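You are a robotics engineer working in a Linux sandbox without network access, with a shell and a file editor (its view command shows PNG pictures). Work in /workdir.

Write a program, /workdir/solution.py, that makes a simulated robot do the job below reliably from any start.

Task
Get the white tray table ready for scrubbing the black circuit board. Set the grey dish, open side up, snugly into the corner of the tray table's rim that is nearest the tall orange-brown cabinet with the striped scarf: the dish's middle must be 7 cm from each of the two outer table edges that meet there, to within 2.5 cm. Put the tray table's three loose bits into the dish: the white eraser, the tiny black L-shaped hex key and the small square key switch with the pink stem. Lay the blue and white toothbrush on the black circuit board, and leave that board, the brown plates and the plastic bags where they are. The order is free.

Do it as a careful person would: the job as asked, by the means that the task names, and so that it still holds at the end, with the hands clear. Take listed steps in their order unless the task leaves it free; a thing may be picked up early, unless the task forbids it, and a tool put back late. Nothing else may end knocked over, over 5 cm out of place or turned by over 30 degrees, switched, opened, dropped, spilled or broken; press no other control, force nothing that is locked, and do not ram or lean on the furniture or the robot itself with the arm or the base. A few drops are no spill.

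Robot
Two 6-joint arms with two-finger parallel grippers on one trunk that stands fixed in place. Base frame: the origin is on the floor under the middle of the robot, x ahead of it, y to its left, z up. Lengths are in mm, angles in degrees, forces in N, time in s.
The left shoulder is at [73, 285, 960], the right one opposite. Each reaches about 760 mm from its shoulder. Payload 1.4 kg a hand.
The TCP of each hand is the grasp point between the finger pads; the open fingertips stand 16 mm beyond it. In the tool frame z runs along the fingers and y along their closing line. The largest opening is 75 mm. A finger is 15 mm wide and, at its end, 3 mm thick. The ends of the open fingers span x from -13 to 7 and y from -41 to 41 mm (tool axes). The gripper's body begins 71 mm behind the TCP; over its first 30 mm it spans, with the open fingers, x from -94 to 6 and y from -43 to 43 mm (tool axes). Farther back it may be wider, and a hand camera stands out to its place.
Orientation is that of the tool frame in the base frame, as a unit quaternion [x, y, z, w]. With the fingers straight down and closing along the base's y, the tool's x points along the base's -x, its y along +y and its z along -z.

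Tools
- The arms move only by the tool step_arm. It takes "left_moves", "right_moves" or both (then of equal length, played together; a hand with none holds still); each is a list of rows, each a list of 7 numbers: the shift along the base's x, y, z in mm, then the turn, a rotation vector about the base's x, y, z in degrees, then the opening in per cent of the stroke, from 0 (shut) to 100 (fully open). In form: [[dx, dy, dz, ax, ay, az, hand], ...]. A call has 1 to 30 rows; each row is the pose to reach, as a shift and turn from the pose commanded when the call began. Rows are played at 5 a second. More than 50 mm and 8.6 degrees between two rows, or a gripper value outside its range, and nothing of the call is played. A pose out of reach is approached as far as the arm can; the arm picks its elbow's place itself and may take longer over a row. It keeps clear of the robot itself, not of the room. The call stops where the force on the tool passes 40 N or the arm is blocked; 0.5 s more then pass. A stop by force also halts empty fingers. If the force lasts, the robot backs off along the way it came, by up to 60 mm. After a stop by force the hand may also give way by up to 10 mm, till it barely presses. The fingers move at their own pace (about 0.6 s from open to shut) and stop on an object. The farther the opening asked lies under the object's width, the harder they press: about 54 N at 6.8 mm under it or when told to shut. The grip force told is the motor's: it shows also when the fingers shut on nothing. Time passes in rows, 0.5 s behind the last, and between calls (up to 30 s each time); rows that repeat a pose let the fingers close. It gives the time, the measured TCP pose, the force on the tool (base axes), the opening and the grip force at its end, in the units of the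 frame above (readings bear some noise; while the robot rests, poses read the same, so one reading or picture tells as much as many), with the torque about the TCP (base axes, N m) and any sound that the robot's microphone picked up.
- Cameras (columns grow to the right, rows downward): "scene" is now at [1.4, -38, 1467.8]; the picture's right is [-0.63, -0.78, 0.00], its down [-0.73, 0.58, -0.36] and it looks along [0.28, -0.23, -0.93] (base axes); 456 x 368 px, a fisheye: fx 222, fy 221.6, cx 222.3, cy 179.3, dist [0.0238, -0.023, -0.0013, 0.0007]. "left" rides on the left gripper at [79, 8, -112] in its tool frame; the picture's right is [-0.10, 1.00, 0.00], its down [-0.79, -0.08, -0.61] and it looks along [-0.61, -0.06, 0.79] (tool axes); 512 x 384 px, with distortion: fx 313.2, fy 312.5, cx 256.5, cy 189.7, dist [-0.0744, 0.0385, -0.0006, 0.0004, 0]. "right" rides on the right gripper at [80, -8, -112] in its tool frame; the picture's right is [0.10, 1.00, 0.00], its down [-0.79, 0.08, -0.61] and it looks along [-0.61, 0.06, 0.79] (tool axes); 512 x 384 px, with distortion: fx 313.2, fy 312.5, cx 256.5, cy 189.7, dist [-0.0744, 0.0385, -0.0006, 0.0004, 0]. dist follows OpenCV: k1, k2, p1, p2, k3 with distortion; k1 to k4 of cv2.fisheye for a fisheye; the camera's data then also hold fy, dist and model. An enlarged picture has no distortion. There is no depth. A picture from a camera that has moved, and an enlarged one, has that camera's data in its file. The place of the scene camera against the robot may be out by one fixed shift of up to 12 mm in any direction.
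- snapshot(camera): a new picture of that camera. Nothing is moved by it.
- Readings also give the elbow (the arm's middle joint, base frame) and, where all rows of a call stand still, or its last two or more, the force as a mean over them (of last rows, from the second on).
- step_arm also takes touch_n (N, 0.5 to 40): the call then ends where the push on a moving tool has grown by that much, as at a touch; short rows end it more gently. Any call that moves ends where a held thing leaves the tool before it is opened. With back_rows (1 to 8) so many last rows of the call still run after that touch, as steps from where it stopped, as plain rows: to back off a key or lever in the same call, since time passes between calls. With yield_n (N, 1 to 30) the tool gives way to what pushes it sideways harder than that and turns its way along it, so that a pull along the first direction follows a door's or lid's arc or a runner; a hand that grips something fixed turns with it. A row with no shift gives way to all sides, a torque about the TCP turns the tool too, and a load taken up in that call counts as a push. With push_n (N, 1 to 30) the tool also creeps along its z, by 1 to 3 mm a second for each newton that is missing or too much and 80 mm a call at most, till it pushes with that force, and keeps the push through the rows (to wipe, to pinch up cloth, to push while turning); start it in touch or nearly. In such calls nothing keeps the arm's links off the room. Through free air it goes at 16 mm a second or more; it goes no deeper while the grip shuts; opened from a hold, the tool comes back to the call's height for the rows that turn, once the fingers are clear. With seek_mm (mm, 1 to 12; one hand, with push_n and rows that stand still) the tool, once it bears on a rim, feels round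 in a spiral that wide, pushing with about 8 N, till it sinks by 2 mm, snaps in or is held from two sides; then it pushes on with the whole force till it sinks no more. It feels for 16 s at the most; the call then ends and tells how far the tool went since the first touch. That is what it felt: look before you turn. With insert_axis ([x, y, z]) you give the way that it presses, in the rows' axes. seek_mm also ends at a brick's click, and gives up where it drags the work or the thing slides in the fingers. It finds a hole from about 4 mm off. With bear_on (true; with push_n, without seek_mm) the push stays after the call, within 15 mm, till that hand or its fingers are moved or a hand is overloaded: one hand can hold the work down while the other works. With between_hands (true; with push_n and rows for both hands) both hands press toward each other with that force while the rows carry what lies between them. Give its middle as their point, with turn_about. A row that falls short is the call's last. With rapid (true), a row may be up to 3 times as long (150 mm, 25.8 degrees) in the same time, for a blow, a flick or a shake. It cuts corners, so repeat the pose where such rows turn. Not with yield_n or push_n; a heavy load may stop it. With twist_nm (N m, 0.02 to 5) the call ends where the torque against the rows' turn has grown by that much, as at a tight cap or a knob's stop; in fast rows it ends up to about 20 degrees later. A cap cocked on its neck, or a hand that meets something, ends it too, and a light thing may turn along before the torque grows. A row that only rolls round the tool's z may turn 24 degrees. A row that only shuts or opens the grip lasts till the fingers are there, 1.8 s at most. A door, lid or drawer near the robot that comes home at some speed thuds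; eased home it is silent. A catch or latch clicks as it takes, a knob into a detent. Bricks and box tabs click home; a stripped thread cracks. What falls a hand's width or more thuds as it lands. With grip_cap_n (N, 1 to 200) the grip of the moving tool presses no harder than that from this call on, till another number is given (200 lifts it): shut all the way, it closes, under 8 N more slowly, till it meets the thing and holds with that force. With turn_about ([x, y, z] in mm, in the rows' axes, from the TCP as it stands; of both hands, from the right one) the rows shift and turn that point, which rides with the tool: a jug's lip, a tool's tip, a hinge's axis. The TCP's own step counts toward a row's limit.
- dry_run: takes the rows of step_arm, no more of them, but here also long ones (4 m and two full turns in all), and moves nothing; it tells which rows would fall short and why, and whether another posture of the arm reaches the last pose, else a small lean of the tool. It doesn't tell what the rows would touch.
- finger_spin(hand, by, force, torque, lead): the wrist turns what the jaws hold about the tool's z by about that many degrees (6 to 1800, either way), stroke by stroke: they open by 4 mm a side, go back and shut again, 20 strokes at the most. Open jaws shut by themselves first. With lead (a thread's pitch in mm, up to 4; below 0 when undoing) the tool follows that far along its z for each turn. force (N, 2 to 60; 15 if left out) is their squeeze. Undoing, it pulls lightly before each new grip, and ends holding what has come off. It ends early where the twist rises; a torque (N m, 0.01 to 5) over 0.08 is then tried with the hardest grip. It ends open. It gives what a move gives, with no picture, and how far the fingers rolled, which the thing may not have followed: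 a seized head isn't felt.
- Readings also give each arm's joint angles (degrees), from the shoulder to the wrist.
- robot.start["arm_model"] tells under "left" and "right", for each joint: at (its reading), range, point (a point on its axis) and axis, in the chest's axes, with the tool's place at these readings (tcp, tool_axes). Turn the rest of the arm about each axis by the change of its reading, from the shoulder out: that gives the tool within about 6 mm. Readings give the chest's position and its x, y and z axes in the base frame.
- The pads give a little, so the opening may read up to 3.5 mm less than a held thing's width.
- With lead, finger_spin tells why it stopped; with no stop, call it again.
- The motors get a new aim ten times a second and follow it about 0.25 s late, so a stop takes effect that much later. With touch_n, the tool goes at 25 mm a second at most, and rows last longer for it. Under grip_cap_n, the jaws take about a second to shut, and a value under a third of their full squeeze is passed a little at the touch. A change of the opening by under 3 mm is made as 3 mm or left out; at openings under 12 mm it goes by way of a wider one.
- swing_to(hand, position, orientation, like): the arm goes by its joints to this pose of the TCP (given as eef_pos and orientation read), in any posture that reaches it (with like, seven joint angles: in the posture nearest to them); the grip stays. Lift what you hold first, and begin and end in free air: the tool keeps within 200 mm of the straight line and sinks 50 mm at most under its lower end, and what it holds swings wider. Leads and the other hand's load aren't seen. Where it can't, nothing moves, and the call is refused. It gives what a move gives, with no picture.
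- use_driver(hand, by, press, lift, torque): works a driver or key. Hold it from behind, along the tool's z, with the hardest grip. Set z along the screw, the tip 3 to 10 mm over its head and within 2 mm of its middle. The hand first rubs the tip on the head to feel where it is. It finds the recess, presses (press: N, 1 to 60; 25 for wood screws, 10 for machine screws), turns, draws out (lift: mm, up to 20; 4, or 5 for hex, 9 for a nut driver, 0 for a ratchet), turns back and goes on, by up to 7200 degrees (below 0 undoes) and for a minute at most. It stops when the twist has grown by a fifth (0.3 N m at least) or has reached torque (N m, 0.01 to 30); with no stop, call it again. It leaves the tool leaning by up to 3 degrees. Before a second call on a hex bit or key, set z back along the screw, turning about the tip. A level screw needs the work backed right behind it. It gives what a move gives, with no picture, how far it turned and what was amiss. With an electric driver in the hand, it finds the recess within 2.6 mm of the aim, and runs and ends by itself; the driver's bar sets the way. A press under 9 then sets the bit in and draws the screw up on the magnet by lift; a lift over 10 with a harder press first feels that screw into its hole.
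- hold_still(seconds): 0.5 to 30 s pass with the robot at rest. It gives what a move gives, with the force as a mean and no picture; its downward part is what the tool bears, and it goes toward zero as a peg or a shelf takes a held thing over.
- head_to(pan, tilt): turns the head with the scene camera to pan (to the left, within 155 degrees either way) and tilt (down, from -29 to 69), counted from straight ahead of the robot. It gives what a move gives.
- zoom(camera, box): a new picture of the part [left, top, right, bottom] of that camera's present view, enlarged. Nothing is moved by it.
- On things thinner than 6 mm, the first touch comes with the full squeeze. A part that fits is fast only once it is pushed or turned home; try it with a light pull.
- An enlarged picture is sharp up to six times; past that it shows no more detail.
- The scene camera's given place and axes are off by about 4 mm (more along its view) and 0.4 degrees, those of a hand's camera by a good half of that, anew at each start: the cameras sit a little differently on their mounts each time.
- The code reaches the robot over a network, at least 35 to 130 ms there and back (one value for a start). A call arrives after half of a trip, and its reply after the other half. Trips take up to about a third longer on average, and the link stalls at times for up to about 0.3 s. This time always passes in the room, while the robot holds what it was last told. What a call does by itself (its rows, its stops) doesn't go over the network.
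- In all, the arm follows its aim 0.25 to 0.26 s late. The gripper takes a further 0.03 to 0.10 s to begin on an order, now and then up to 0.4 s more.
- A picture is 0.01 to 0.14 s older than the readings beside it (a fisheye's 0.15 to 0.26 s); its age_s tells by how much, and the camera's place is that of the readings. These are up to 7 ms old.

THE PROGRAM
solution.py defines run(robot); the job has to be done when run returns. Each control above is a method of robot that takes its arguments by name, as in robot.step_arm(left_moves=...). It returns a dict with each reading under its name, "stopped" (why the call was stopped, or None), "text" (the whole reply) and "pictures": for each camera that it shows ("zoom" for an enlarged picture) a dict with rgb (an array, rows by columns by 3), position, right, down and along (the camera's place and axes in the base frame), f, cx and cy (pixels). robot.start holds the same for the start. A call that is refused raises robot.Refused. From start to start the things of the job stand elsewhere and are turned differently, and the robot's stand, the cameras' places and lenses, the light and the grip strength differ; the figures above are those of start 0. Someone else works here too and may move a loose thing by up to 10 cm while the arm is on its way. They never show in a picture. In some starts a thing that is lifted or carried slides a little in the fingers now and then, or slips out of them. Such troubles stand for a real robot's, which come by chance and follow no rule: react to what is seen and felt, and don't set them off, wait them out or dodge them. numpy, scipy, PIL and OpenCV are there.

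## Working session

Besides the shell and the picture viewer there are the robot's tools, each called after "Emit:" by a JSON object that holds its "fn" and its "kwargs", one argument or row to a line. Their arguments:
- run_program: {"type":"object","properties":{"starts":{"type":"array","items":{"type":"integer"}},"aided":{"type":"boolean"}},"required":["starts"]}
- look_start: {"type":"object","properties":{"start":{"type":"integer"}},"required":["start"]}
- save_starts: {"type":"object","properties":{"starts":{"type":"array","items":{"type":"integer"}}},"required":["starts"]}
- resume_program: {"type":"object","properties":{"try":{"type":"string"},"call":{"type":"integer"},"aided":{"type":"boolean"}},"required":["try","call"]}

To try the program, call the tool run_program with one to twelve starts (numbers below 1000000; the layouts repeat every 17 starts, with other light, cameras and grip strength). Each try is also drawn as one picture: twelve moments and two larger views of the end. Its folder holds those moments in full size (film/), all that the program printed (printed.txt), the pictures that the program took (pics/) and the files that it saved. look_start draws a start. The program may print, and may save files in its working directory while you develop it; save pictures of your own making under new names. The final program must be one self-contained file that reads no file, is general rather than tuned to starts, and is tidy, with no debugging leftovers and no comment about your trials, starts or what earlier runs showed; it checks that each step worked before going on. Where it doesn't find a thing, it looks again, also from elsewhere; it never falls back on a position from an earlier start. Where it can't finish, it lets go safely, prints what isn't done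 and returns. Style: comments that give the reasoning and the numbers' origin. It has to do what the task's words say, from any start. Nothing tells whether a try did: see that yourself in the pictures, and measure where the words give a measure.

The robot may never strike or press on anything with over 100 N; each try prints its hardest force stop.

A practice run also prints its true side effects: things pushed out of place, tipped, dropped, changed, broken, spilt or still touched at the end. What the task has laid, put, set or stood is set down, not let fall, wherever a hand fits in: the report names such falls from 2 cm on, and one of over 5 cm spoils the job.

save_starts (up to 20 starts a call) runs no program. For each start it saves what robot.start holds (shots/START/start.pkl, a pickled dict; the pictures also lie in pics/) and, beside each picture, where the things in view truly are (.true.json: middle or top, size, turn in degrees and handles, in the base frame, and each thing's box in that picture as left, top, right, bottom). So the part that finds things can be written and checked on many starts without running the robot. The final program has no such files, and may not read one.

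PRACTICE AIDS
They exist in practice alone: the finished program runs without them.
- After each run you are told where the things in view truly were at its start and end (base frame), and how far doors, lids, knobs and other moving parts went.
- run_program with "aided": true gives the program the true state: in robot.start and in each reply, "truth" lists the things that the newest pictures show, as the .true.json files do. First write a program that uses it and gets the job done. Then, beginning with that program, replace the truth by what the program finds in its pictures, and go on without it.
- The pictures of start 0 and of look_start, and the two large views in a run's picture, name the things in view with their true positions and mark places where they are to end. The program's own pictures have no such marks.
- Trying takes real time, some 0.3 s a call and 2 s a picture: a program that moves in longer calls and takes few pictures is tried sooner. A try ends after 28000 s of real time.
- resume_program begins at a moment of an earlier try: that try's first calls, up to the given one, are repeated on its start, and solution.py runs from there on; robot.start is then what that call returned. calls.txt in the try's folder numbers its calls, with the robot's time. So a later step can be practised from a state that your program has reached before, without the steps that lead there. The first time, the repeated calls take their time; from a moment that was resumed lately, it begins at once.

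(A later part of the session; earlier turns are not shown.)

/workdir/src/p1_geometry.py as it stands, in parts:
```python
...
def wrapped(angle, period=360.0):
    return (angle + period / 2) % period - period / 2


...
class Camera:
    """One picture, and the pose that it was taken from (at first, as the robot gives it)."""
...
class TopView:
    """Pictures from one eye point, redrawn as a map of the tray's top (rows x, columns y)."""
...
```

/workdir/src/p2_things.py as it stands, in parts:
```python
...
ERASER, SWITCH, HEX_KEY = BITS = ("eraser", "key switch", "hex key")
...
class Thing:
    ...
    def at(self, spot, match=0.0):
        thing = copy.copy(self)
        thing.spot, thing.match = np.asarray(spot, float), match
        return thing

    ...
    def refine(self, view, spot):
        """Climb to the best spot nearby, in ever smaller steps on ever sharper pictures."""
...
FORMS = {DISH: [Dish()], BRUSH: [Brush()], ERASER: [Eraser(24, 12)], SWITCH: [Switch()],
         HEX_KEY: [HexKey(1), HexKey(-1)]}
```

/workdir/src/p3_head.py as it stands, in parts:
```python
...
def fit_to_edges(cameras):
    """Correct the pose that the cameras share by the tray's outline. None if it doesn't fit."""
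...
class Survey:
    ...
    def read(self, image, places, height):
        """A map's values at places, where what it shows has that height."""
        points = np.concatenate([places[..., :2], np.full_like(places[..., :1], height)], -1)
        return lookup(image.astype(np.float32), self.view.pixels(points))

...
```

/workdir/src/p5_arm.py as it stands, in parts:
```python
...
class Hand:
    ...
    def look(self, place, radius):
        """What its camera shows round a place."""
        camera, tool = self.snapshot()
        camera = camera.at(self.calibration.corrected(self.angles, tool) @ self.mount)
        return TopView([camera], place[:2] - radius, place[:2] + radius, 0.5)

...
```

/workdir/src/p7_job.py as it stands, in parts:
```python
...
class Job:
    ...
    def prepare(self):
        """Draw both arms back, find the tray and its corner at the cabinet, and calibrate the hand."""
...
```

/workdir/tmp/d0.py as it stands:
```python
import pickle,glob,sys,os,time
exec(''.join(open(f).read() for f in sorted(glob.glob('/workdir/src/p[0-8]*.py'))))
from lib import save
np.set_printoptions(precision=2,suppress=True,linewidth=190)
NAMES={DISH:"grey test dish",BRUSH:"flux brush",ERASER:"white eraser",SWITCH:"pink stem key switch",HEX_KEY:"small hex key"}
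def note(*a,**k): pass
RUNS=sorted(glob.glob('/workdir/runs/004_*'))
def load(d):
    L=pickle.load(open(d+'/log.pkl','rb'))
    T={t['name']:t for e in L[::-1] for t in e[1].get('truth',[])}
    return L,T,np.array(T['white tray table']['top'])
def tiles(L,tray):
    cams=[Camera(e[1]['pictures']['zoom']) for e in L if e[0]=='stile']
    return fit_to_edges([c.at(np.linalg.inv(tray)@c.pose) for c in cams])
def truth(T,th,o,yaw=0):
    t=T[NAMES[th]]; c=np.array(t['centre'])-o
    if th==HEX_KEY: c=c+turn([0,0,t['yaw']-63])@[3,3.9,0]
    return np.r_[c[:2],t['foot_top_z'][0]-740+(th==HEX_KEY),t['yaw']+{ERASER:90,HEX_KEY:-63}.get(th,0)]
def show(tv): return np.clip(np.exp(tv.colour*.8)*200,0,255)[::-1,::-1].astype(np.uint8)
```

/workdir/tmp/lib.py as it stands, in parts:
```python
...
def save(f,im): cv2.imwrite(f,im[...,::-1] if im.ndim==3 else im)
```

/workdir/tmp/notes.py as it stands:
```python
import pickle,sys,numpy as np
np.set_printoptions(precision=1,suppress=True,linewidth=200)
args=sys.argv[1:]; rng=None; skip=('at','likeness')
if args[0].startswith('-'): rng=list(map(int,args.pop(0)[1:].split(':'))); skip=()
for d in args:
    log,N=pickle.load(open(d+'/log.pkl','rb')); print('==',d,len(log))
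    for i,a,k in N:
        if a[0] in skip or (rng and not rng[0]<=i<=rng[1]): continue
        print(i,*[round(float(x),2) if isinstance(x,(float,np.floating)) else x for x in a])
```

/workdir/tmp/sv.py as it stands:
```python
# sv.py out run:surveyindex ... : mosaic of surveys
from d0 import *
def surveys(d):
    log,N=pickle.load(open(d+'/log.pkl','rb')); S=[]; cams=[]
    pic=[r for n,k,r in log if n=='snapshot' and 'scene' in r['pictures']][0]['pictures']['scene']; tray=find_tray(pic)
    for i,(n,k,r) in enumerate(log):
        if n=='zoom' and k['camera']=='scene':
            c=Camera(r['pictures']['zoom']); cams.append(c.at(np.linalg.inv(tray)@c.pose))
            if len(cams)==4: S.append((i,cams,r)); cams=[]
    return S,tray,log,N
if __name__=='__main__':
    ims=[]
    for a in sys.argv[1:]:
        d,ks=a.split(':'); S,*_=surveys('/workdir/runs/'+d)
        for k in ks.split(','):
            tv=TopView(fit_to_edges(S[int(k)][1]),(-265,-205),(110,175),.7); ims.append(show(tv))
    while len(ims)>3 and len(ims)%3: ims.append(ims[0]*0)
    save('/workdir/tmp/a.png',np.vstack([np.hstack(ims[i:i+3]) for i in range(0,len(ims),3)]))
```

Emit:
{"fn": "run_program", "kwargs": {
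  "starts": [17,18,21,23,28,29,30,32],
  "aided": true
}}

```text
start 17: the program ran to its end; ended at 260 s after 175 calls; force stops 0; side effects: none; picture: runs/007_start17/film.png
truly, at the start (base frame, mm): grey test dish middle [521.0, -278.0, 749.0], turned 7.0 degrees; white tray table top [550.0, -150.0, 740.0], turned -180.0 degrees; white eraser middle [360.0, -161.0, 746.0], turned 71.0 degrees; test dish top [521.0, -278.0, 744.0], turned 7.0 degrees; small hex key middle [446.0, -179.0, 742.0], turned 40.0 degrees; pink stem key switch middle [540.0, -160.0, 747.0], turned -22.0 degrees; flux brush middle [440.0, -120.0, 748.0], turned -180.0 degrees; black circuit board middle [468.0, -36.0, 747.0], turned 180.0 degrees; brown stepped plate middle [466.0, -36.0, 744.0], turned 180.0 degrees; brown stepped plate middle [466.0, -36.0, 741.0], turned 180.0 degrees; kitchen scale middle [330.0, 230.0, 749.0], turned 180.0 degrees; striped scarf middle [121.0, -456.0, 776.0]; flat pin box middle [368.0, -406.0, 703.0], turned 160.0 degrees; small white carton middle [472.0, -406.0, 711.0], turned -178.0 degrees; audio jack middle [607.0, 7.0, 743.0], turned 173.0 degrees; narrow red and cream diode strip middle [605.0, -34.0, 742.0], turned 93.0 degrees
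truly, at the end (base frame, mm): grey test dish middle [366.0, -286.0, 749.0], turned 0.0 degrees; white tray table top [550.0, -150.0, 740.0], turned -180.0 degrees; white eraser middle [347.0, -292.0, 750.0], turned 61.0 degrees; test dish top [366.0, -286.0, 744.0], turned 0.0 degrees; small hex key middle [377.0, -263.0, 746.0], turned 49.0 degrees; pink stem key switch middle [393.0, -298.0, 751.0], turned -15.0 degrees; flux brush middle [471.0, -48.0, 756.0], turned -177.0 degrees; black circuit board middle [468.0, -36.0, 747.0], turned 180.0 degrees; kitchen scale middle [330.0, 230.0, 749.0], turned 180.0 degrees; sponge middle [275.0, 450.0, 756.0]; striped scarf middle [121.0, -456.0, 776.0]; flat pin box middle [368.0, -406.0, 703.0], turned 160.0 degrees; black probe middle [526.0, 243.0, 745.0], turned -90.0 degrees; small white carton middle [472.0, -406.0, 711.0], turned -178.0 degrees; red probe middle [571.0, 243.0, 745.0], turned -91.0 degrees; black shawl middle [165.0, -488.0, 671.0]
All done.

start 18: the program ran to its end; ended at 285 s after 191 calls; force stops 0; side effects: none; picture: runs/007_start18/film.png
truly, at the start (base frame, mm): grey test dish middle [512.0, -285.0, 749.0], turned -180.0 degrees; white tray table top [550.0, -150.0, 740.0], turned 180.0 degrees; white eraser middle [336.0, -185.0, 746.0], turned 93.0 degrees; test dish top [512.0, -285.0, 744.0], turned -180.0 degrees; small hex key middle [394.0, -186.0, 742.0], turned 55.0 degrees; pink stem key switch middle [569.0, -198.0, 747.0], turned 43.0 degrees; flux brush middle [493.0, -128.0, 748.0], turned 173.0 degrees; black circuit board middle [468.0, -37.0, 747.0], turned 180.0 degrees; flat pin box middle [368.0, -406.0, 703.0], turned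 160.0 degrees; brown stepped plate middle [466.0, -36.0, 744.0], turned 180.0 degrees; brown stepped plate middle [466.0, -36.0, 741.0], turned 180.0 degrees; kitchen scale middle [330.0, 230.0, 749.0], turned 180.0 degrees; striped scarf middle [121.0, -456.0, 776.0]; small white carton middle [472.0, -406.0, 711.0], turned -178.0 degrees; coiled black cable middle [540.0, -416.0, 701.0]; black shawl middle [165.0, -488.0, 671.0]
truly, at the end (base frame, mm): grey test dish middle [366.0, -286.0, 749.0], turned 180.0 degrees; white tray table top [550.0, -150.0, 740.0], turned 180.0 degrees; white eraser middle [352.0, -295.0, 750.0], turned 103.0 degrees; test dish top [366.0, -286.0, 744.0], turned 180.0 degrees; small hex key middle [336.0, -257.0, 746.0], turned 66.0 degrees; pink stem key switch middle [388.0, -277.0, 751.0], turned 49.0 degrees; flux brush middle [468.0, -48.0, 756.0], turned -177.0 degrees; black circuit board middle [468.0, -36.0, 747.0], turned 180.0 degrees; kitchen scale middle [330.0, 230.0, 749.0], turned 180.0 degrees; sponge middle [275.0, 450.0, 756.0]; striped scarf middle [121.0, -456.0, 776.0]; flat pin box middle [368.0, -406.0, 703.0], turned 160.0 degrees; black probe middle [526.0, 243.0, 745.0], turned -90.0 degrees; small white carton middle [472.0, -406.0, 711.0], turned -178.0 degrees; red probe middle [571.0, 243.0, 745.0], turned -91.0 degrees; black shawl middle [165.0, -488.0, 671.0]
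truly, parts that move: kitchen scale tare button slides from 0 (shut) to 2 (open) mm: -0 at the start, -0 to -0 on the way, -0 at the end
eraser: it is not where it was
Not done: hex key

start 21: the program ran to its end; ended at 249 s after 170 calls; force stops 0; side effects: none; picture: runs/007_start21/film.png
truly, at the start (base frame, mm): grey test dish middle [515.0, -301.0, 749.0], turned -3.0 degrees; white tray table top [600.0, -200.0, 740.0], turned -180.0 degrees; white eraser middle [452.0, -220.0, 746.0], turned 82.0 degrees; test dish top [515.0, -301.0, 744.0], turned -3.0 degrees; pink stem key switch middle [621.0, -298.0, 747.0], turned -136.0 degrees; flux brush middle [490.0, -170.0, 748.0], turned -180.0 degrees; black circuit board middle [518.0, -86.0, 747.0], turned 180.0 degrees; kitchen scale middle [380.0, 180.0, 749.0], turned 180.0 degrees; brown stepped plate middle [516.0, -86.0, 744.0], turned 180.0 degrees; brown stepped plate middle [516.0, -86.0, 741.0], turned 180.0 degrees; striped scarf middle [171.0, -506.0, 776.0]; flat pin box middle [418.0, -456.0, 703.0], turned 160.0 degrees; black probe middle [576.0, 193.0, 745.0], turned -90.0 degrees; black shawl middle [215.0, -538.0, 671.0]; audio jack middle [657.0, -43.0, 743.0], turned 173.0 degrees; narrow red and cream diode strip middle [655.0, -84.0, 742.0], turned 93.0 degrees
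truly, at the end (base frame, mm): grey test dish middle [416.0, -336.0, 749.0], turned 0.0 degrees; white tray table top [600.0, -200.0, 740.0], turned -180.0 degrees; white eraser middle [399.0, -347.0, 750.0], turned 89.0 degrees; test dish top [416.0, -336.0, 744.0], turned 0.0 degrees; small hex key middle [388.0, -310.0, 746.0], turned 67.0 degrees; pink stem key switch middle [449.0, -312.0, 751.0], turned -137.0 degrees; flux brush middle [518.0, -98.0, 756.0], turned -178.0 degrees; black circuit board middle [519.0, -85.0, 747.0], turned -180.0 degrees; kitchen scale middle [380.0, 180.0, 749.0], turned 180.0 degrees; sponge middle [325.0, 400.0, 756.0]; striped scarf middle [171.0, -506.0, 776.0]; flat pin box middle [418.0, -456.0, 703.0], turned 160.0 degrees; black probe middle [576.0, 193.0, 745.0], turned -90.0 degrees; small white carton middle [522.0, -456.0, 711.0], turned -178.0 degrees; black shawl middle [215.0, -538.0, 671.0]; short masking tape middle [455.0, 553.0, 745.0]
All done.

start 23: the program ran to its end; ended at 264 s after 170 calls; force stops 0; side effects: none; picture: runs/007_start23/film.png
truly, at the start (base frame, mm): grey test dish middle [510.0, -270.0, 749.0], turned -180.0 degrees; white tray table top [550.0, -150.0, 740.0], turned -180.0 degrees; white eraser middle [380.0, -175.0, 746.0], turned 103.0 degrees; test dish top [510.0, -270.0, 744.0], turned -180.0 degrees; small hex key middle [450.0, -196.0, 742.0], turned -105.0 degrees; pink stem key switch middle [487.0, -158.0, 747.0], turned 131.0 degrees; flux brush middle [459.0, -110.0, 748.0], turned -180.0 degrees; black circuit board middle [468.0, -36.0, 747.0], turned 180.0 degrees; brown stepped plate middle [466.0, -36.0, 744.0], turned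 180.0 degrees; brown stepped plate middle [466.0, -36.0, 741.0], turned 180.0 degrees; kitchen scale middle [330.0, 230.0, 749.0], turned 180.0 degrees; striped scarf middle [121.0, -456.0, 776.0]; flat pin box middle [368.0, -406.0, 703.0], turned 160.0 degrees; small white carton middle [472.0, -406.0, 711.0], turned -178.0 degrees; audio jack middle [607.0, 7.0, 743.0], turned 173.0 degrees; narrow red and cream diode strip middle [605.0, -34.0, 742.0], turned 93.0 degrees
truly, at the end (base frame, mm): grey test dish middle [366.0, -286.0, 749.0], turned 180.0 degrees; white tray table top [550.0, -150.0, 740.0], turned -180.0 degrees; white eraser middle [349.0, -296.0, 750.0], turned 106.0 degrees; test dish top [366.0, -286.0, 744.0], turned 180.0 degrees; small hex key middle [400.0, -299.0, 746.0], turned -30.0 degrees; pink stem key switch middle [388.0, -260.0, 751.0], turned 136.0 degrees; flux brush middle [470.0, -50.0, 756.0], turned -177.0 degrees; black circuit board middle [471.0, -36.0, 747.0], turned -179.0 degrees; kitchen scale middle [330.0, 230.0, 749.0], turned 180.0 degrees; sponge middle [275.0, 450.0, 756.0]; striped scarf middle [121.0, -456.0, 776.0]; flat pin box middle [368.0, -406.0, 703.0], turned 160.0 degrees; black probe middle [526.0, 243.0, 745.0], turned -90.0 degrees; small white carton middle [472.0, -406.0, 711.0], turned -178.0 degrees; red probe middle [571.0, 243.0, 745.0], turned -91.0 degrees; black shawl middle [165.0, -488.0, 671.0]
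All done.

start 28: the program ran to its end; ended at 277 s after 181 calls; force stops 0; side effects: none; picture: runs/007_start28/film.png
truly, at the start (base frame, mm): grey test dish middle [534.0, -273.0, 749.0], turned -176.0 degrees; white tray table top [550.0, -150.0, 740.0], turned 180.0 degrees; white eraser middle [364.0, -178.0, 746.0], turned 129.0 degrees; test dish top [534.0, -273.0, 744.0], turned -176.0 degrees; small hex key middle [427.0, -168.0, 742.0], turned 71.0 degrees; pink stem key switch middle [514.0, -168.0, 747.0], turned 35.0 degrees; flux brush middle [500.0, -117.0, 748.0], turned 0.0 degrees; black circuit board middle [468.0, -37.0, 747.0], turned 180.0 degrees; brown stepped plate middle [466.0, -36.0, 744.0], turned 180.0 degrees; brown stepped plate middle [466.0, -36.0, 741.0], turned 180.0 degrees; kitchen scale middle [330.0, 230.0, 749.0], turned 180.0 degrees; flat pin box middle [368.0, -406.0, 703.0], turned 160.0 degrees; striped scarf middle [121.0, -456.0, 776.0]; small white carton middle [472.0, -406.0, 711.0], turned -178.0 degrees; audio jack middle [607.0, 7.0, 743.0], turned 173.0 degrees; narrow red and cream diode strip middle [605.0, -34.0, 742.0], turned 93.0 degrees
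truly, at the end (base frame, mm): grey test dish middle [366.0, -286.0, 749.0], turned -180.0 degrees; white tray table top [550.0, -150.0, 740.0], turned 180.0 degrees; white eraser middle [349.0, -290.0, 750.0], turned 119.0 degrees; test dish top [366.0, -286.0, 744.0], turned -180.0 degrees; small hex key middle [389.0, -301.0, 746.0], turned 79.0 degrees; pink stem key switch middle [394.0, -266.0, 751.0], turned 31.0 degrees; flux brush middle [472.0, -47.0, 756.0], turned 3.0 degrees; black circuit board middle [469.0, -36.0, 747.0], turned 180.0 degrees; kitchen scale middle [330.0, 230.0, 749.0], turned 180.0 degrees; sponge middle [275.0, 450.0, 756.0]; striped scarf middle [121.0, -456.0, 776.0]; flat pin box middle [368.0, -406.0, 703.0], turned 160.0 degrees; black probe middle [526.0, 243.0, 745.0], turned -90.0 degrees; small white carton middle [472.0, -406.0, 711.0], turned -178.0 degrees; red probe middle [571.0, 243.0, 745.0], turned -91.0 degrees; black shawl middle [165.0, -488.0, 671.0]
All done.

start 29: the program ran to its end; ended at 262 s after 175 calls; force stops 0; side effects: none; picture: runs/007_start29/film.png
truly, at the start (base frame, mm): grey test dish middle [510.0, -270.0, 749.0], turned -180.0 degrees; white tray table top [550.0, -150.0, 740.0], turned -180.0 degrees; white eraser middle [354.0, -167.0, 746.0], turned 150.0 degrees; test dish top [510.0, -270.0, 744.0], turned -180.0 degrees; small hex key middle [478.0, -194.0, 742.0], turned -111.0 degrees; pink stem key switch middle [617.0, -246.0, 747.0], turned -52.0 degrees; flux brush middle [440.0, -120.0, 748.0], turned -180.0 degrees; black circuit board middle [468.0, -36.0, 747.0], turned 180.0 degrees; brown stepped plate middle [466.0, -36.0, 744.0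], turned 180.0 degrees; brown stepped plate middle [466.0, -36.0, 741.0], turned 180.0 degrees; kitchen scale middle [330.0, 230.0, 749.0], turned 180.0 degrees; striped scarf middle [121.0, -456.0, 776.0]; flat pin box middle [368.0, -406.0, 703.0], turned 160.0 degrees; small white carton middle [472.0, -406.0, 711.0], turned -178.0 degrees; narrow red and cream diode strip middle [605.0, -34.0, 742.0], turned 93.0 degrees; audio jack middle [607.0, 7.0, 743.0], turned 173.0 degrees
truly, at the end (base frame, mm): grey test dish middle [366.0, -286.0, 749.0], turned -180.0 degrees; white tray table top [550.0, -150.0, 740.0], turned -180.0 degrees; white eraser middle [345.0, -293.0, 750.0], turned 150.0 degrees; test dish top [366.0, -286.0, 744.0], turned -180.0 degrees; small hex key middle [393.0, -305.0, 746.0], turned -118.0 degrees; pink stem key switch middle [397.0, -261.0, 751.0], turned -61.0 degrees; flux brush middle [468.0, -53.0, 756.0], turned -177.0 degrees; black circuit board middle [468.0, -36.0, 747.0], turned 180.0 degrees; kitchen scale middle [330.0, 230.0, 749.0], turned 180.0 degrees; sponge middle [275.0, 450.0, 756.0]; striped scarf middle [121.0, -456.0, 776.0]; flat pin box middle [368.0, -406.0, 703.0], turned 160.0 degrees; black probe middle [526.0, 243.0, 745.0], turned -90.0 degrees; small white carton middle [472.0, -406.0, 711.0], turned -178.0 degrees; red probe middle [571.0, 243.0, 745.0], turned -91.0 degrees; black shawl middle [165.0, -488.0, 671.0]
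truly, parts that move: kitchen scale tare button slides from 0 (shut) to 2 (open) mm: -0 at the start, -0 to -0 on the way, -0 at the end
All done.

start 30: the program ran to its end; ended at 271 s after 183 calls; force stops 0; side effects: none; picture: runs/007_start30/film.png
truly, at the start (base frame, mm): grey test dish middle [512.0, -242.0, 749.0], turned -3.0 degrees; white tray table top [550.0, -150.0, 740.0], turned -180.0 degrees; white eraser middle [364.0, -166.0, 746.0], turned 27.0 degrees; test dish top [512.0, -242.0, 744.0], turned -3.0 degrees; small hex key middle [415.0, -173.0, 742.0], turned -85.0 degrees; pink stem key switch middle [501.0, -152.0, 747.0], turned -99.0 degrees; flux brush middle [440.0, -120.0, 748.0], turned -180.0 degrees; black circuit board middle [468.0, -36.0, 747.0], turned 180.0 degrees; kitchen scale middle [330.0, 230.0, 749.0], turned 180.0 degrees; brown stepped plate middle [466.0, -36.0, 744.0], turned 180.0 degrees; brown stepped plate middle [466.0, -36.0, 741.0], turned 180.0 degrees; flat pin box middle [368.0, -406.0, 703.0], turned 160.0 degrees; striped scarf middle [121.0, -456.0, 776.0]; small white carton middle [472.0, -406.0, 711.0], turned -178.0 degrees; audio jack middle [607.0, 7.0, 743.0], turned 173.0 degrees; black probe middle [526.0, 243.0, 745.0], turned -90.0 degrees
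truly, at the end (base frame, mm): grey test dish middle [367.0, -285.0, 749.0], turned 0.0 degrees; white tray table top [550.0, -150.0, 740.0], turned -180.0 degrees; white eraser middle [349.0, -280.0, 750.0], turned 31.0 degrees; test dish top [367.0, -285.0, 744.0], turned 0.0 degrees; small hex key middle [389.0, -266.0, 746.0], turned -76.0 degrees; pink stem key switch middle [397.0, -300.0, 751.0], turned -89.0 degrees; flux brush middle [466.0, -52.0, 756.0], turned -178.0 degrees; black circuit board middle [468.0, -36.0, 747.0], turned -180.0 degrees; kitchen scale middle [330.0, 230.0, 749.0], turned 180.0 degrees; sponge middle [275.0, 450.0, 756.0]; striped scarf middle [121.0, -456.0, 776.0]; flat pin box middle [368.0, -406.0, 703.0], turned 160.0 degrees; black probe middle [526.0, 243.0, 745.0], turned -90.0 degrees; small white carton middle [472.0, -406.0, 711.0], turned -178.0 degrees; red probe middle [571.0, 243.0, 745.0], turned -91.0 degrees; black shawl middle [165.0, -488.0, 671.0]
All done.

start 32: the program ran to its end; ended at 276 s after 175 calls; force stops 0; side effects: none; picture: runs/007_start32/film.png
truly, at the start (base frame, mm): grey test dish middle [560.0, -270.0, 749.0], turned 180.0 degrees; white tray table top [600.0, -150.0, 740.0], turned 180.0 degrees; white eraser middle [434.0, -169.0, 746.0], turned 145.0 degrees; test dish top [560.0, -270.0, 744.0], turned 180.0 degrees; flux brush middle [490.0, -120.0, 748.0], turned 180.0 degrees; black circuit board middle [518.0, -37.0, 747.0], turned 180.0 degrees; flat pin box middle [418.0, -406.0, 703.0], turned 160.0 degrees; striped scarf middle [171.0, -456.0, 776.0]; kitchen scale middle [380.0, 230.0, 749.0], turned 180.0 degrees; brown stepped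 plate middle [516.0, -36.0, 744.0], turned 180.0 degrees; brown stepped plate middle [516.0, -36.0, 741.0], turned 180.0 degrees; small white carton middle [522.0, -406.0, 711.0], turned -178.0 degrees; black shawl middle [215.0, -488.0, 671.0]; coiled black cable middle [590.0, -416.0, 701.0]; black probe middle [576.0, 243.0, 745.0], turned -90.0 degrees; narrow red and cream diode strip middle [655.0, -34.0, 742.0], turned 93.0 degrees
truly, at the end (base frame, mm): grey test dish middle [416.0, -286.0, 749.0], turned -180.0 degrees; white tray table top [600.0, -150.0, 740.0], turned 180.0 degrees; white eraser middle [395.0, -284.0, 750.0], turned -180.0 degrees; test dish top [416.0, -286.0, 744.0], turned -180.0 degrees; small hex key middle [438.0, -310.0, 746.0], turned 96.0 degrees; pink stem key switch middle [445.0, -267.0, 751.0], turned -61.0 degrees; flux brush middle [519.0, -53.0, 756.0], turned -178.0 degrees; black circuit board middle [518.0, -36.0, 747.0], turned -180.0 degrees; kitchen scale middle [380.0, 230.0, 749.0], turned 180.0 degrees; sponge middle [325.0, 450.0, 756.0]; striped scarf middle [171.0, -456.0, 776.0]; flat pin box middle [418.0, -406.0, 703.0], turned 160.0 degrees; black probe middle [576.0, 243.0, 745.0], turned -90.0 degrees; black shawl middle [215.0, -488.0, 671.0]; small white carton middle [522.0, -406.0, 711.0], turned -178.0 degrees; red probe middle [621.0, 243.0, 745.0], turned -91.0 degrees
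truly, parts that move: kitchen scale tare button slides from 0 (shut) to 2 (open) mm: -0 at the start, -0 to -0 on the way, -0 at the end
All done.
```

```bash
cd /workdir; python tmp/notes.py runs/007_start18 | cut -c1-260; python tmp/notes.py runs/007_* | grep -E "again|shut|search" | cut -d' ' -f2- | sort | cut -c1-70 | awk '{printf "%s | ", $0; if (NR%3==0) print ""}'
```

```text
== runs/007_start18 192
8 survey grey dish [ -37.7 -134.7    0.     0.4] 0.83; toothbrush [-57.5  22.3   0.  173.2] 0.88; eraser [-215.2  -33.9    0.     3. ] 0.85; key switch [ 19.4 -47.7   0.   44.1] 0.98; hex key [-153.   -31.5    0.   353.1] 0.97;
23 survey grey dish [ -37.7 -134.7    0.     0.4] 0.82; toothbrush [-57.5  22.3   0.  173.2] 0.88; eraser [-215.2  -33.9    0.     3. ] 0.85; key switch [ 19.4 -47.6   0.   44.1] 0.98; hex key [-153.   -31.6    0.   352.5] 0.97;
23 plan eraser [-215.2  -33.9    0. ] 3.0 0.0 44 [ -52.6 -149.9    4.     0.4]
26 again eraser None None
31 survey grey dish [ -37.7 -134.7    0.     0.4] 0.82; toothbrush [-57.5  22.3   0.  173.2] 0.88; eraser [-188.6 -130.2    0.    18.7] 0.80; key switch [ 19.4 -47.6   0.   44.1] 0.98; hex key [-153.   -31.6    0.   352.5] 0.96;
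31 plan eraser [-188.6 -130.2    0. ] 18.72 0.0 44 [ -52.6 -144.9    4.    15.4]
33 again eraser [-2.2  0.2  0.  -0.7] 0.84
40 shut 20.8 24
61 survey grey dish [ -37.7 -134.7    0.     0.4] 0.81; toothbrush [-57.5  22.3   0.  173.2] 0.88; eraser [ -53.2 -143.6    4.    15.7] 0.76; key switch [ 19.3 -47.7   0.   44.1] 0.98; hex key [-153.   -31.5    0.   353.1] 0.96;
61 plan key switch [ 19.3 -47.7   2. ] 44.1 24.0 35 [  -7.8 -119.5    4.    45.5]
63 again key switch [-0.4  2.3  0.  -8.7] 0.91
74 shut 14.5 15
94 survey grey dish [ -37.7 -134.7    0.     0.4] 0.81; toothbrush [-57.5  22.3   0.  173.2] 0.88; eraser [ -53.  -143.6    4.    15.7] 0.75; key switch [ -13.6 -127.5    4.    61.1] 0.91; hex key [-153.   -31.5    0.   353.1] 0.96;
94 plan hex key [-150.7  -37.3    0. ] -6.9 0.0 22.3 [ -67.9 -105.     4.     0.4]
96 again hex key [-2.2  0.8  0.  -0.6] 0.95
101 shut 2.5 2.3
120 survey grey dish [ -37.7 -134.7    0.     0.4] 0.80; toothbrush [-57.5  22.3   0.  173.2] 0.88; eraser [ -53.  -143.4    4.    15.7] 0.75; key switch [ -13.8 -127.5    4.    61.1] 0.92; hex key [ -64.6 -103.8    4.     2.5] 0.74;
120 plan toothbrush [-42.6  20.6   1.4] -6.78 16.0 33 [-80.3 102.8   8.  182.3]
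122 again toothbrush [0.5 1.2 0.  0.4] 0.81
130 shut 12.5 13
149 survey grey dish [ -37.7 -134.7    0.     0.4] 0.80; toothbrush [-83.4 103.2   8.  182.6] 0.80; eraser [ -53.  -143.6    4.    16.4] 0.75; key switch [ -13.6 -127.4    4.    61.1] 0.92; hex key [ -64.6 -103.8    4.     2.5] 0.75;
149 plan grey dish [-26.1 -88.4   4.7] 0.45 8.0 22.5 [-187.5 -137.5    0.     0. ]
151 again grey dish [-0.7 -1.4  0.  -0.4] 0.85
160 shut 2.0 2.5
179 survey grey dish [-184.  -135.1    0.     0. ] 0.80; toothbrush [-83.2 103.2   8.  182.6] 0.81; eraser [-199.6 -144.4    4.    13.6] 0.75; key switch [-161.9 -126.2    4.    51.6] 0.96;
181 search hex key [-30. -70.  70.] 80.0 False
183 search hex key [ -30. -140.   70.] 80.0 False
185 search hex key [-105.  -70.   70.] 80.0 False
187 search hex key [-105. -140.   70.] 80.0 False
189 search hex key [-105.  -70.   70.] -0.0 False
191 search hex key [-105. -140.   70.] -0.0 (array([-151.8, -184.2,    0. ,   -0.6]), 0.8462624899719072)
again eraser None None | again eraser [-1.   2.3  0.   0. ] 0.82 | again eraser [-1.   3.7  0.   0. ] 0.8 | 
again eraser [-1.  -1.7  0.   0. ] 0.79 | again eraser [-1.6  1.   0.  -0.7] 0.76 | again eraser [-2.2  0.2  0.  -0.7] 0.84 | 
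again eraser [-2.2 -0.1  0.   0. ] 0.82 | again eraser [-2.6 -0.4  0.   0. ] 0.69 | again eraser [0.1 0.2 0.  0. ] 0.83 | 
again grey dish [ 0.5 -1.4  0.   0.9] 0.92 | again grey dish [ 0.7 -3.3  0.   0. ] 0.88 | again grey dish [ 0.8  0.2  0.  -0.8] 0.79 | 
again grey dish [ 1.4 -3.3  0.   1.9] 0.84 | again grey dish [-0.1 -0.2  0.  -0.9] 0.81 | again grey dish [-0.3 -0.4  0.  -1.3] 0.85 | 
again grey dish [-0.7 -1.4  0.  -0.4] 0.85 | again grey dish [-1.2 -5.   0.  -2.3] 0.8 | again hex key [ 0.3 -1.8  0.  -0.6] 0.86 | 
again hex key [-0.4  1.   0.  -1.1] 0.88 | again hex key [-0.5  1.1  0.  -2.6] 0.87 | again hex key [-0.7  1.1  0.   0. ] 0.93 | 
again hex key [-0.9  0.5  0.  -0.6] 0.91 | again hex key [-2.2  0.8  0.  -0.6] 0.95 | again hex key [0.4 0.5 0.  0.6] 0.93 | 
again hex key [1.7 3.6 0.  0.7] 0.97 | again key switch [ 0.5 -1.9  0.  89. ] 0.98 | again key switch [ 0.6 -1.7  0.   0.9] 0.99 | 
again key switch [ 0.8  2.8  0.  11.3] 0.85 | again key switch [ 1.9 -1.4  0.   0.9] 0.98 | again key switch [ 2.3  0.7  0.  -1.6] 0.91 | 
again key switch [-0.2 -0.8  0.   0.9] 0.99 | again key switch [-0.4  2.3  0.  -8.7] 0.91 | again key switch [0.4 1.2 0.  0. ] 0.98 | 
again toothbrush [ 0.9 -1.1  0.   0. ] 0.8 | again toothbrush [ 1.   1.7  0.  -0.4] 0.81 | again toothbrush [-0.2  0.8  0.   0.4] 0.8 | 
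again toothbrush [-1.4  1.7  0.   0.4] 0.9 | again toothbrush [0.2 0.9 0.  0.4] 0.77 | again toothbrush [0.5 1.2 0.  0.4] 0.81 | 
again toothbrush [1.3 1.4 0.  0. ] 0.79 | again toothbrush [1.6 1.  0.  0. ] 0.81 | search hex key [ -30. -140.   70.] 80.0 False | 
search hex key [-105.  -70.   70.] -0.0 False | search hex key [-105.  -70.   70.] 80.0 False | search hex key [-105. -140.   70.] -0.0 (array([-151.8, -184.2,    0.  | 
search hex key [-105. -140.   70.] 80.0 False | search hex key [-30. -70.  70.] 80.0 False | shut 1.8 2.5 | 
shut 1.9 2.5 | shut 11.9 13 | shut 12.2 13 | 
shut 12.3 13 | shut 12.4 13 | shut 12.5 13 | 
shut 12.5 13 | shut 12.6 13 | shut 12.6 13 | 
shut 14.3 15 | shut 14.3 15 | shut 14.3 15 | 
shut 14.4 15 | shut 14.4 15 | shut 14.4 15 | 
shut 14.5 15 | shut 14.5 15 | shut 2.0 2.5 | 
shut 2.0 2.5 | shut 2.0 2.5 | shut 2.0 2.5 | 
shut 2.0 2.5 | shut 2.2 2.5 | shut 2.4 2.3 | 
shut 2.4 2.3 | shut 2.5 2.3 | shut 2.5 2.3 | 
shut 2.5 2.3 | shut 2.6 2.3 | shut 2.6 2.3 | 
shut 2.6 2.3 | shut 20.5 24 | shut 20.6 24 | 
shut 20.7 24 | shut 20.7 24 | shut 20.7 24 | 
shut 20.7 24 | shut 20.8 24 | shut 20.9 24 | 
```

```bash
cd /workdir/tmp && python sv.py 007_start18:4,5,6 007_start21:5 007_start23:4,6
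```

```text
(no output)
```

View /workdir/tmp/a.png

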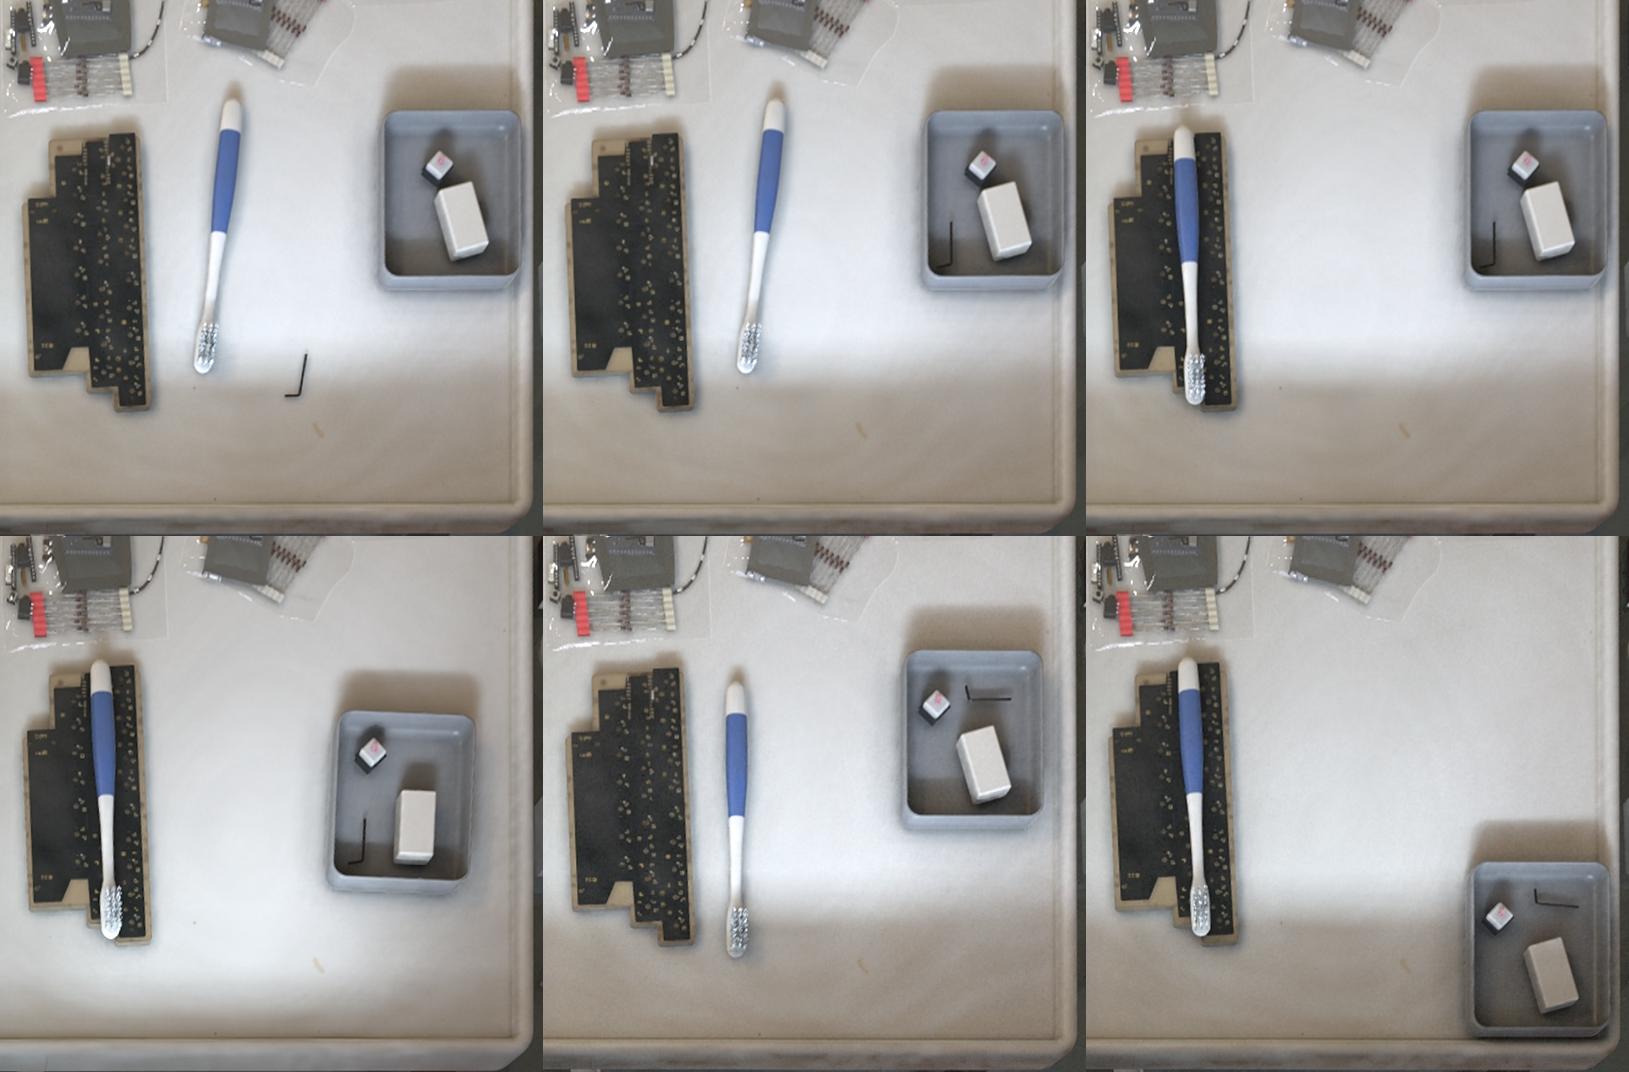

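```bash
cd /workdir && python tmp/notes.py -62:90 runs/007_start18 | cut -c1-100; cd tmp; cat > pe.py <<'E'
# placement errors: planned goal against the next survey's truth
from d0 import *
for d in sys.argv[1:]:
    log,N=pickle.load(open(d+'/log.pkl','rb')); print(d[-8:],end=' ')
    for j,(i,a,k) in enumerate(N):
        if a[0]!='plan': continue
        nx=[x for x in N[j:] if x[1][0]=='survey']
        if not nx: continue
        T={t['name']:t for n,kk,rr in log[:nx[0][0]] for t in rr.get('truth',[])}
        e=truth(T,a[1],np.array(T['white tray table']['top']))-a[6]
        print(a[1][-5:],'L%d'%round(a[4]),e[:2].round(0).astype(int),int(wrapped(e[3],FORMS[a[1]][0].period)),end=' | ')
    print()
E
python pe.py ../runs/007_*
```

```text
== runs/007_start18 192
62 at [ 19.2 -52.4  51.2] [ 282.5  133.1 -199.7] [-9.  -1.2  0.7] 74.8
63 again key switch [-0.4  2.3  0.  -8.7] 0.91
64 at [ 19.  -46.1  24.1] [ -1.    7.6 -29.3] [ 0.2 -0.2  2.3] 34.8
65 at [ 18.  -45.   20.5] [-0.1  0.9 -2.1] [-3.1  0.   1.2] 34.8
66 at [ 18.5 -46.7  21.3] [ 0.9 -0.4  1.4] [ 4.5  1.4 -2. ] 34.8
67 at [ 20.7 -43.9  19.8] [ 0.3  0.9 -3. ] [1.7 0.4 1.2] 34.8
68 at [ 19.4 -45.5  15.5] [-1.2 -0.9 -2.9] [-0.2 -0.1  0.7] 34.8
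69 at [ 18.  -46.2  11.4] [-0.4  0.1 -3. ] [-1.   0.1  1.2] 34.8
70 at [ 18.3 -44.8   8.3] [ 0.6  0.6 -3. ] [-1.   0.4  1.9] 34.8
71 at [ 18.2 -45.    4.7] [ 0.4 -0.3 -3. ] [-1.3 -0.6  1. ] 34.8
72 at [ 19.6 -46.1   3.5] [ 0.5 -0.3 -3. ] [-2.1  0.2  2.5] 34.8
73 at [ 19.3 -44.5   2.9] [-0.4  0.5 -3. ] [-9.9 -1.8  3.8] 34.8
74 at [ 21.6 -45.1   3.4] [0. 0. 0.] [-1.5  0.5  3.5] 14.5
74 shut 14.5 15
75 at [ 20.4 -44.8  29.6] [ 0.   0.  27.6] [ 0.5 -0.5 -1.4] 14.5
76 at [  5.7 -82.3  28.6] [-13.4 -37.5   0.7] [ 5.4  1.1 -1.4] 14.5
77 at [  -6.1 -119.4   30. ] [-12.4 -37.1   2.4] [ 5.   0.4 -1.3] 14.5
78 at [  -7.9 -120.3   26.5] [-0.8  0.2 -3. ] [-1.1  1.1  1.6] 14.5
79 at [  -9.6 -117.5   20.6] [ 0.4  0.9 -3. ] [-0.2 -1.1  1.7] 14.5
80 at [  -8.1 -119.2   17.7] [ 1.5 -0.9 -3. ] [-1.9  1.1  1.4] 14.5
81 at [  -7.  -119.5   16. ] [ 0.6  0.2 -3. ] [0.4 0.  2.1] 14.5
82 at [  -8.9 -119.5   10. ] [-0.1  0.4 -3. ] [-1.8  0.4  1.3] 14.5
83 at [  -6.5 -118.6    9. ] [ 1.1  0.4 -3. ] [-1.3 -0.6  2.3] 14.5
84 at [  -7.  -119.1    7. ] [-0.5 -0.2 -3. ] [-3.3  0.3  5. ] 14.5
85 at [  -6.7 -119.3    7.1] [-0.1  0.1 -3. ] [-0.9  1.   4. ] 14.5
86 at [  -6.4 -119.5    8.1] [ 5.2  0.3 13.7] [ 1.8 -0.2  0.1] 14.5
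87 at [  -6.8 -119.5    8.6] [0.  0.  1.5] [ 2.1 -0.2 -2.1] 14.5
88 at [  -6.7 -119.5    8.4] [0. 0. 0.] [ 5.2  0.4 -1.6] 27.5
89 at [  -7.  -120.1   47.5] [ 0.   0.  41.6] [ 0.2 -0.8 -2.5] 27.5
90 at [-272.2 -185.5  244.4] [-258.9  -62.3  200.7] [ 0.  -0.7 -1.8] 75.0
_start17 raser L0 [-3 -1] 0 | witch L16 [-3  0] 0 | x key L16 [-5  2] 1 | brush L16 [ 1 -1] 0 |  dish L8 [4 2] 0 | 
_start18 raser L0 [-135   19] 17 | raser L0 [1 0] 0 | witch L24 [-7 -8] 3 | x key L0 [4 1] 1 | brush L16 [-2 -1] 0 |  dish L8 [4 2] 0 | 
_start21 raser L8 [-1  2] 0 | witch L40 [2 0] 0 | x key L24 [1 1] 1 | brush L24 [0 0] 0 |  dish L16 [4 2] 0 | 
_start23 raser L0 [-2  2] 0 | witch L8 [-1  4] 0 | x key L0 [2 0] 2 | brush L16 [-1  2] 0 |  dish L0 [4 2] 0 | 
_start28 raser L0 [-1  1] 0 | witch L16 [-3 -1] 0 | x key L16 [-1  3] 2 | brush L0 [2 0] 0 |  dish L8 [4 2] 0 | 
_start29 raser L0 [-1 -1] 0 | witch L32 [0 0] 0 | x key L8 [-1  0] 1 | brush L16 [-2 -2] 0 |  dish L8 [4 2] 0 | 
_start30 raser L0 [ 3 -1] 0 | witch L16 [ 1 -2] 0 | x key L8 [-2 -3] 0 | brush L16 [-1  0] 0 |  dish L8 [4 2] 0 | 
_start32 raser L0 [ 4 -5] 0 | witch L24 [ 0 -4] 0 | x key L24 [-2 -1] 0 | brush L24 [-3 -2] 0 |  dish L16 [4 2] 0 | 
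```

```bash
cd /workdir/tmp && cat > rp.py <<'E'
# replay a logged run through the present code (as far as the calls agree in kind); collects hand views
from d0 import *
class End(Exception): pass
class Replay:
    class Refused(Exception): pass
    def __init__(s,log): s.log=log; s.i=1; s.start=log[0][2]
    def __getattr__(s,name):
        def call(**kw):
            if s.i>=len(s.log) or s.log[s.i][0]!=name: raise End(s.i)
            s.i+=1; return s.log[s.i-1][2]
        return call
def prepared(d):
    log,N=pickle.load(open(d+'/log.pkl','rb')); r=Replay(log); job=Job(r); job.prepare(); return job,r,log,N
def hand_view(job,r,i,place,radius):
    r.i=i; job.hand.reply=[x[2] for x in r.log[:i] if x[0]=='step_arm'][-1]; return job.hand.look(np.array(place,float),radius)
def truth_at(log,i):
    T={t['name']:t for n,kk,rr in log[:i+1] for t in rr.get('truth',[])}; o=np.array(T['white tray table']['top'])
    return {n:truth(T,n,o) for n in FORMS if NAMES[n] in T}
E
python - <<'E'
from rp import *
job,r,log,N=prepared('../runs/007_start18'); ims=[]
sp=truth_at(log,178)[HEX_KEY]
for i in (186,188,190):
    v=hand_view(job,r,i,[-160,-125],90); ims.append(show(v)); print([(f.spot,f.match) for f in [h.refine(v,sp) for h in FORMS[HEX_KEY]]])
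S=[Camera(x[2]['pictures']['zoom']) for x in log[175:179]]; cams=fit_to_edges([c.at(np.linalg.inv(job.tray)@c.pose) for c in S])
v=TopView(cams,(-250,-215),(-70,-35),.5); ims.append(show(v)); print([(f.spot,f.match) for f in [h.refine(v,sp) for h in FORMS[HEX_KEY]]],v.read('light',6,sp[None,:3]),v.read('dark',4,sp[None,:3]))
save('a.png',np.hstack(ims))
E
```

```text
[(array([-213.71, -101.95,    4.  ,    2.4 ]), 0.6460578734321254), (array([-213.59, -106.67,    4.  ,   -5.8 ]), -0.10204720710005079)]
[(array([-214.93, -106.67,    4.  ,  -15.6 ]), 0.0), (array([-214.93, -106.67,    4.  ,  -15.6 ]), 0.0)]
[(array([-214.93, -106.67,    4.  ,  -15.6 ]), 0.0), (array([-214.93, -106.67,    4.  ,  -15.6 ]), 0.0)]
[(array([-211.71, -102.57,    4.  ,    3.  ]), 0.7284754333751542), (array([-211.83, -101.07,    4.  ,    3.  ]), 0.16064932090895517)] [-1.2] [0.12]
```

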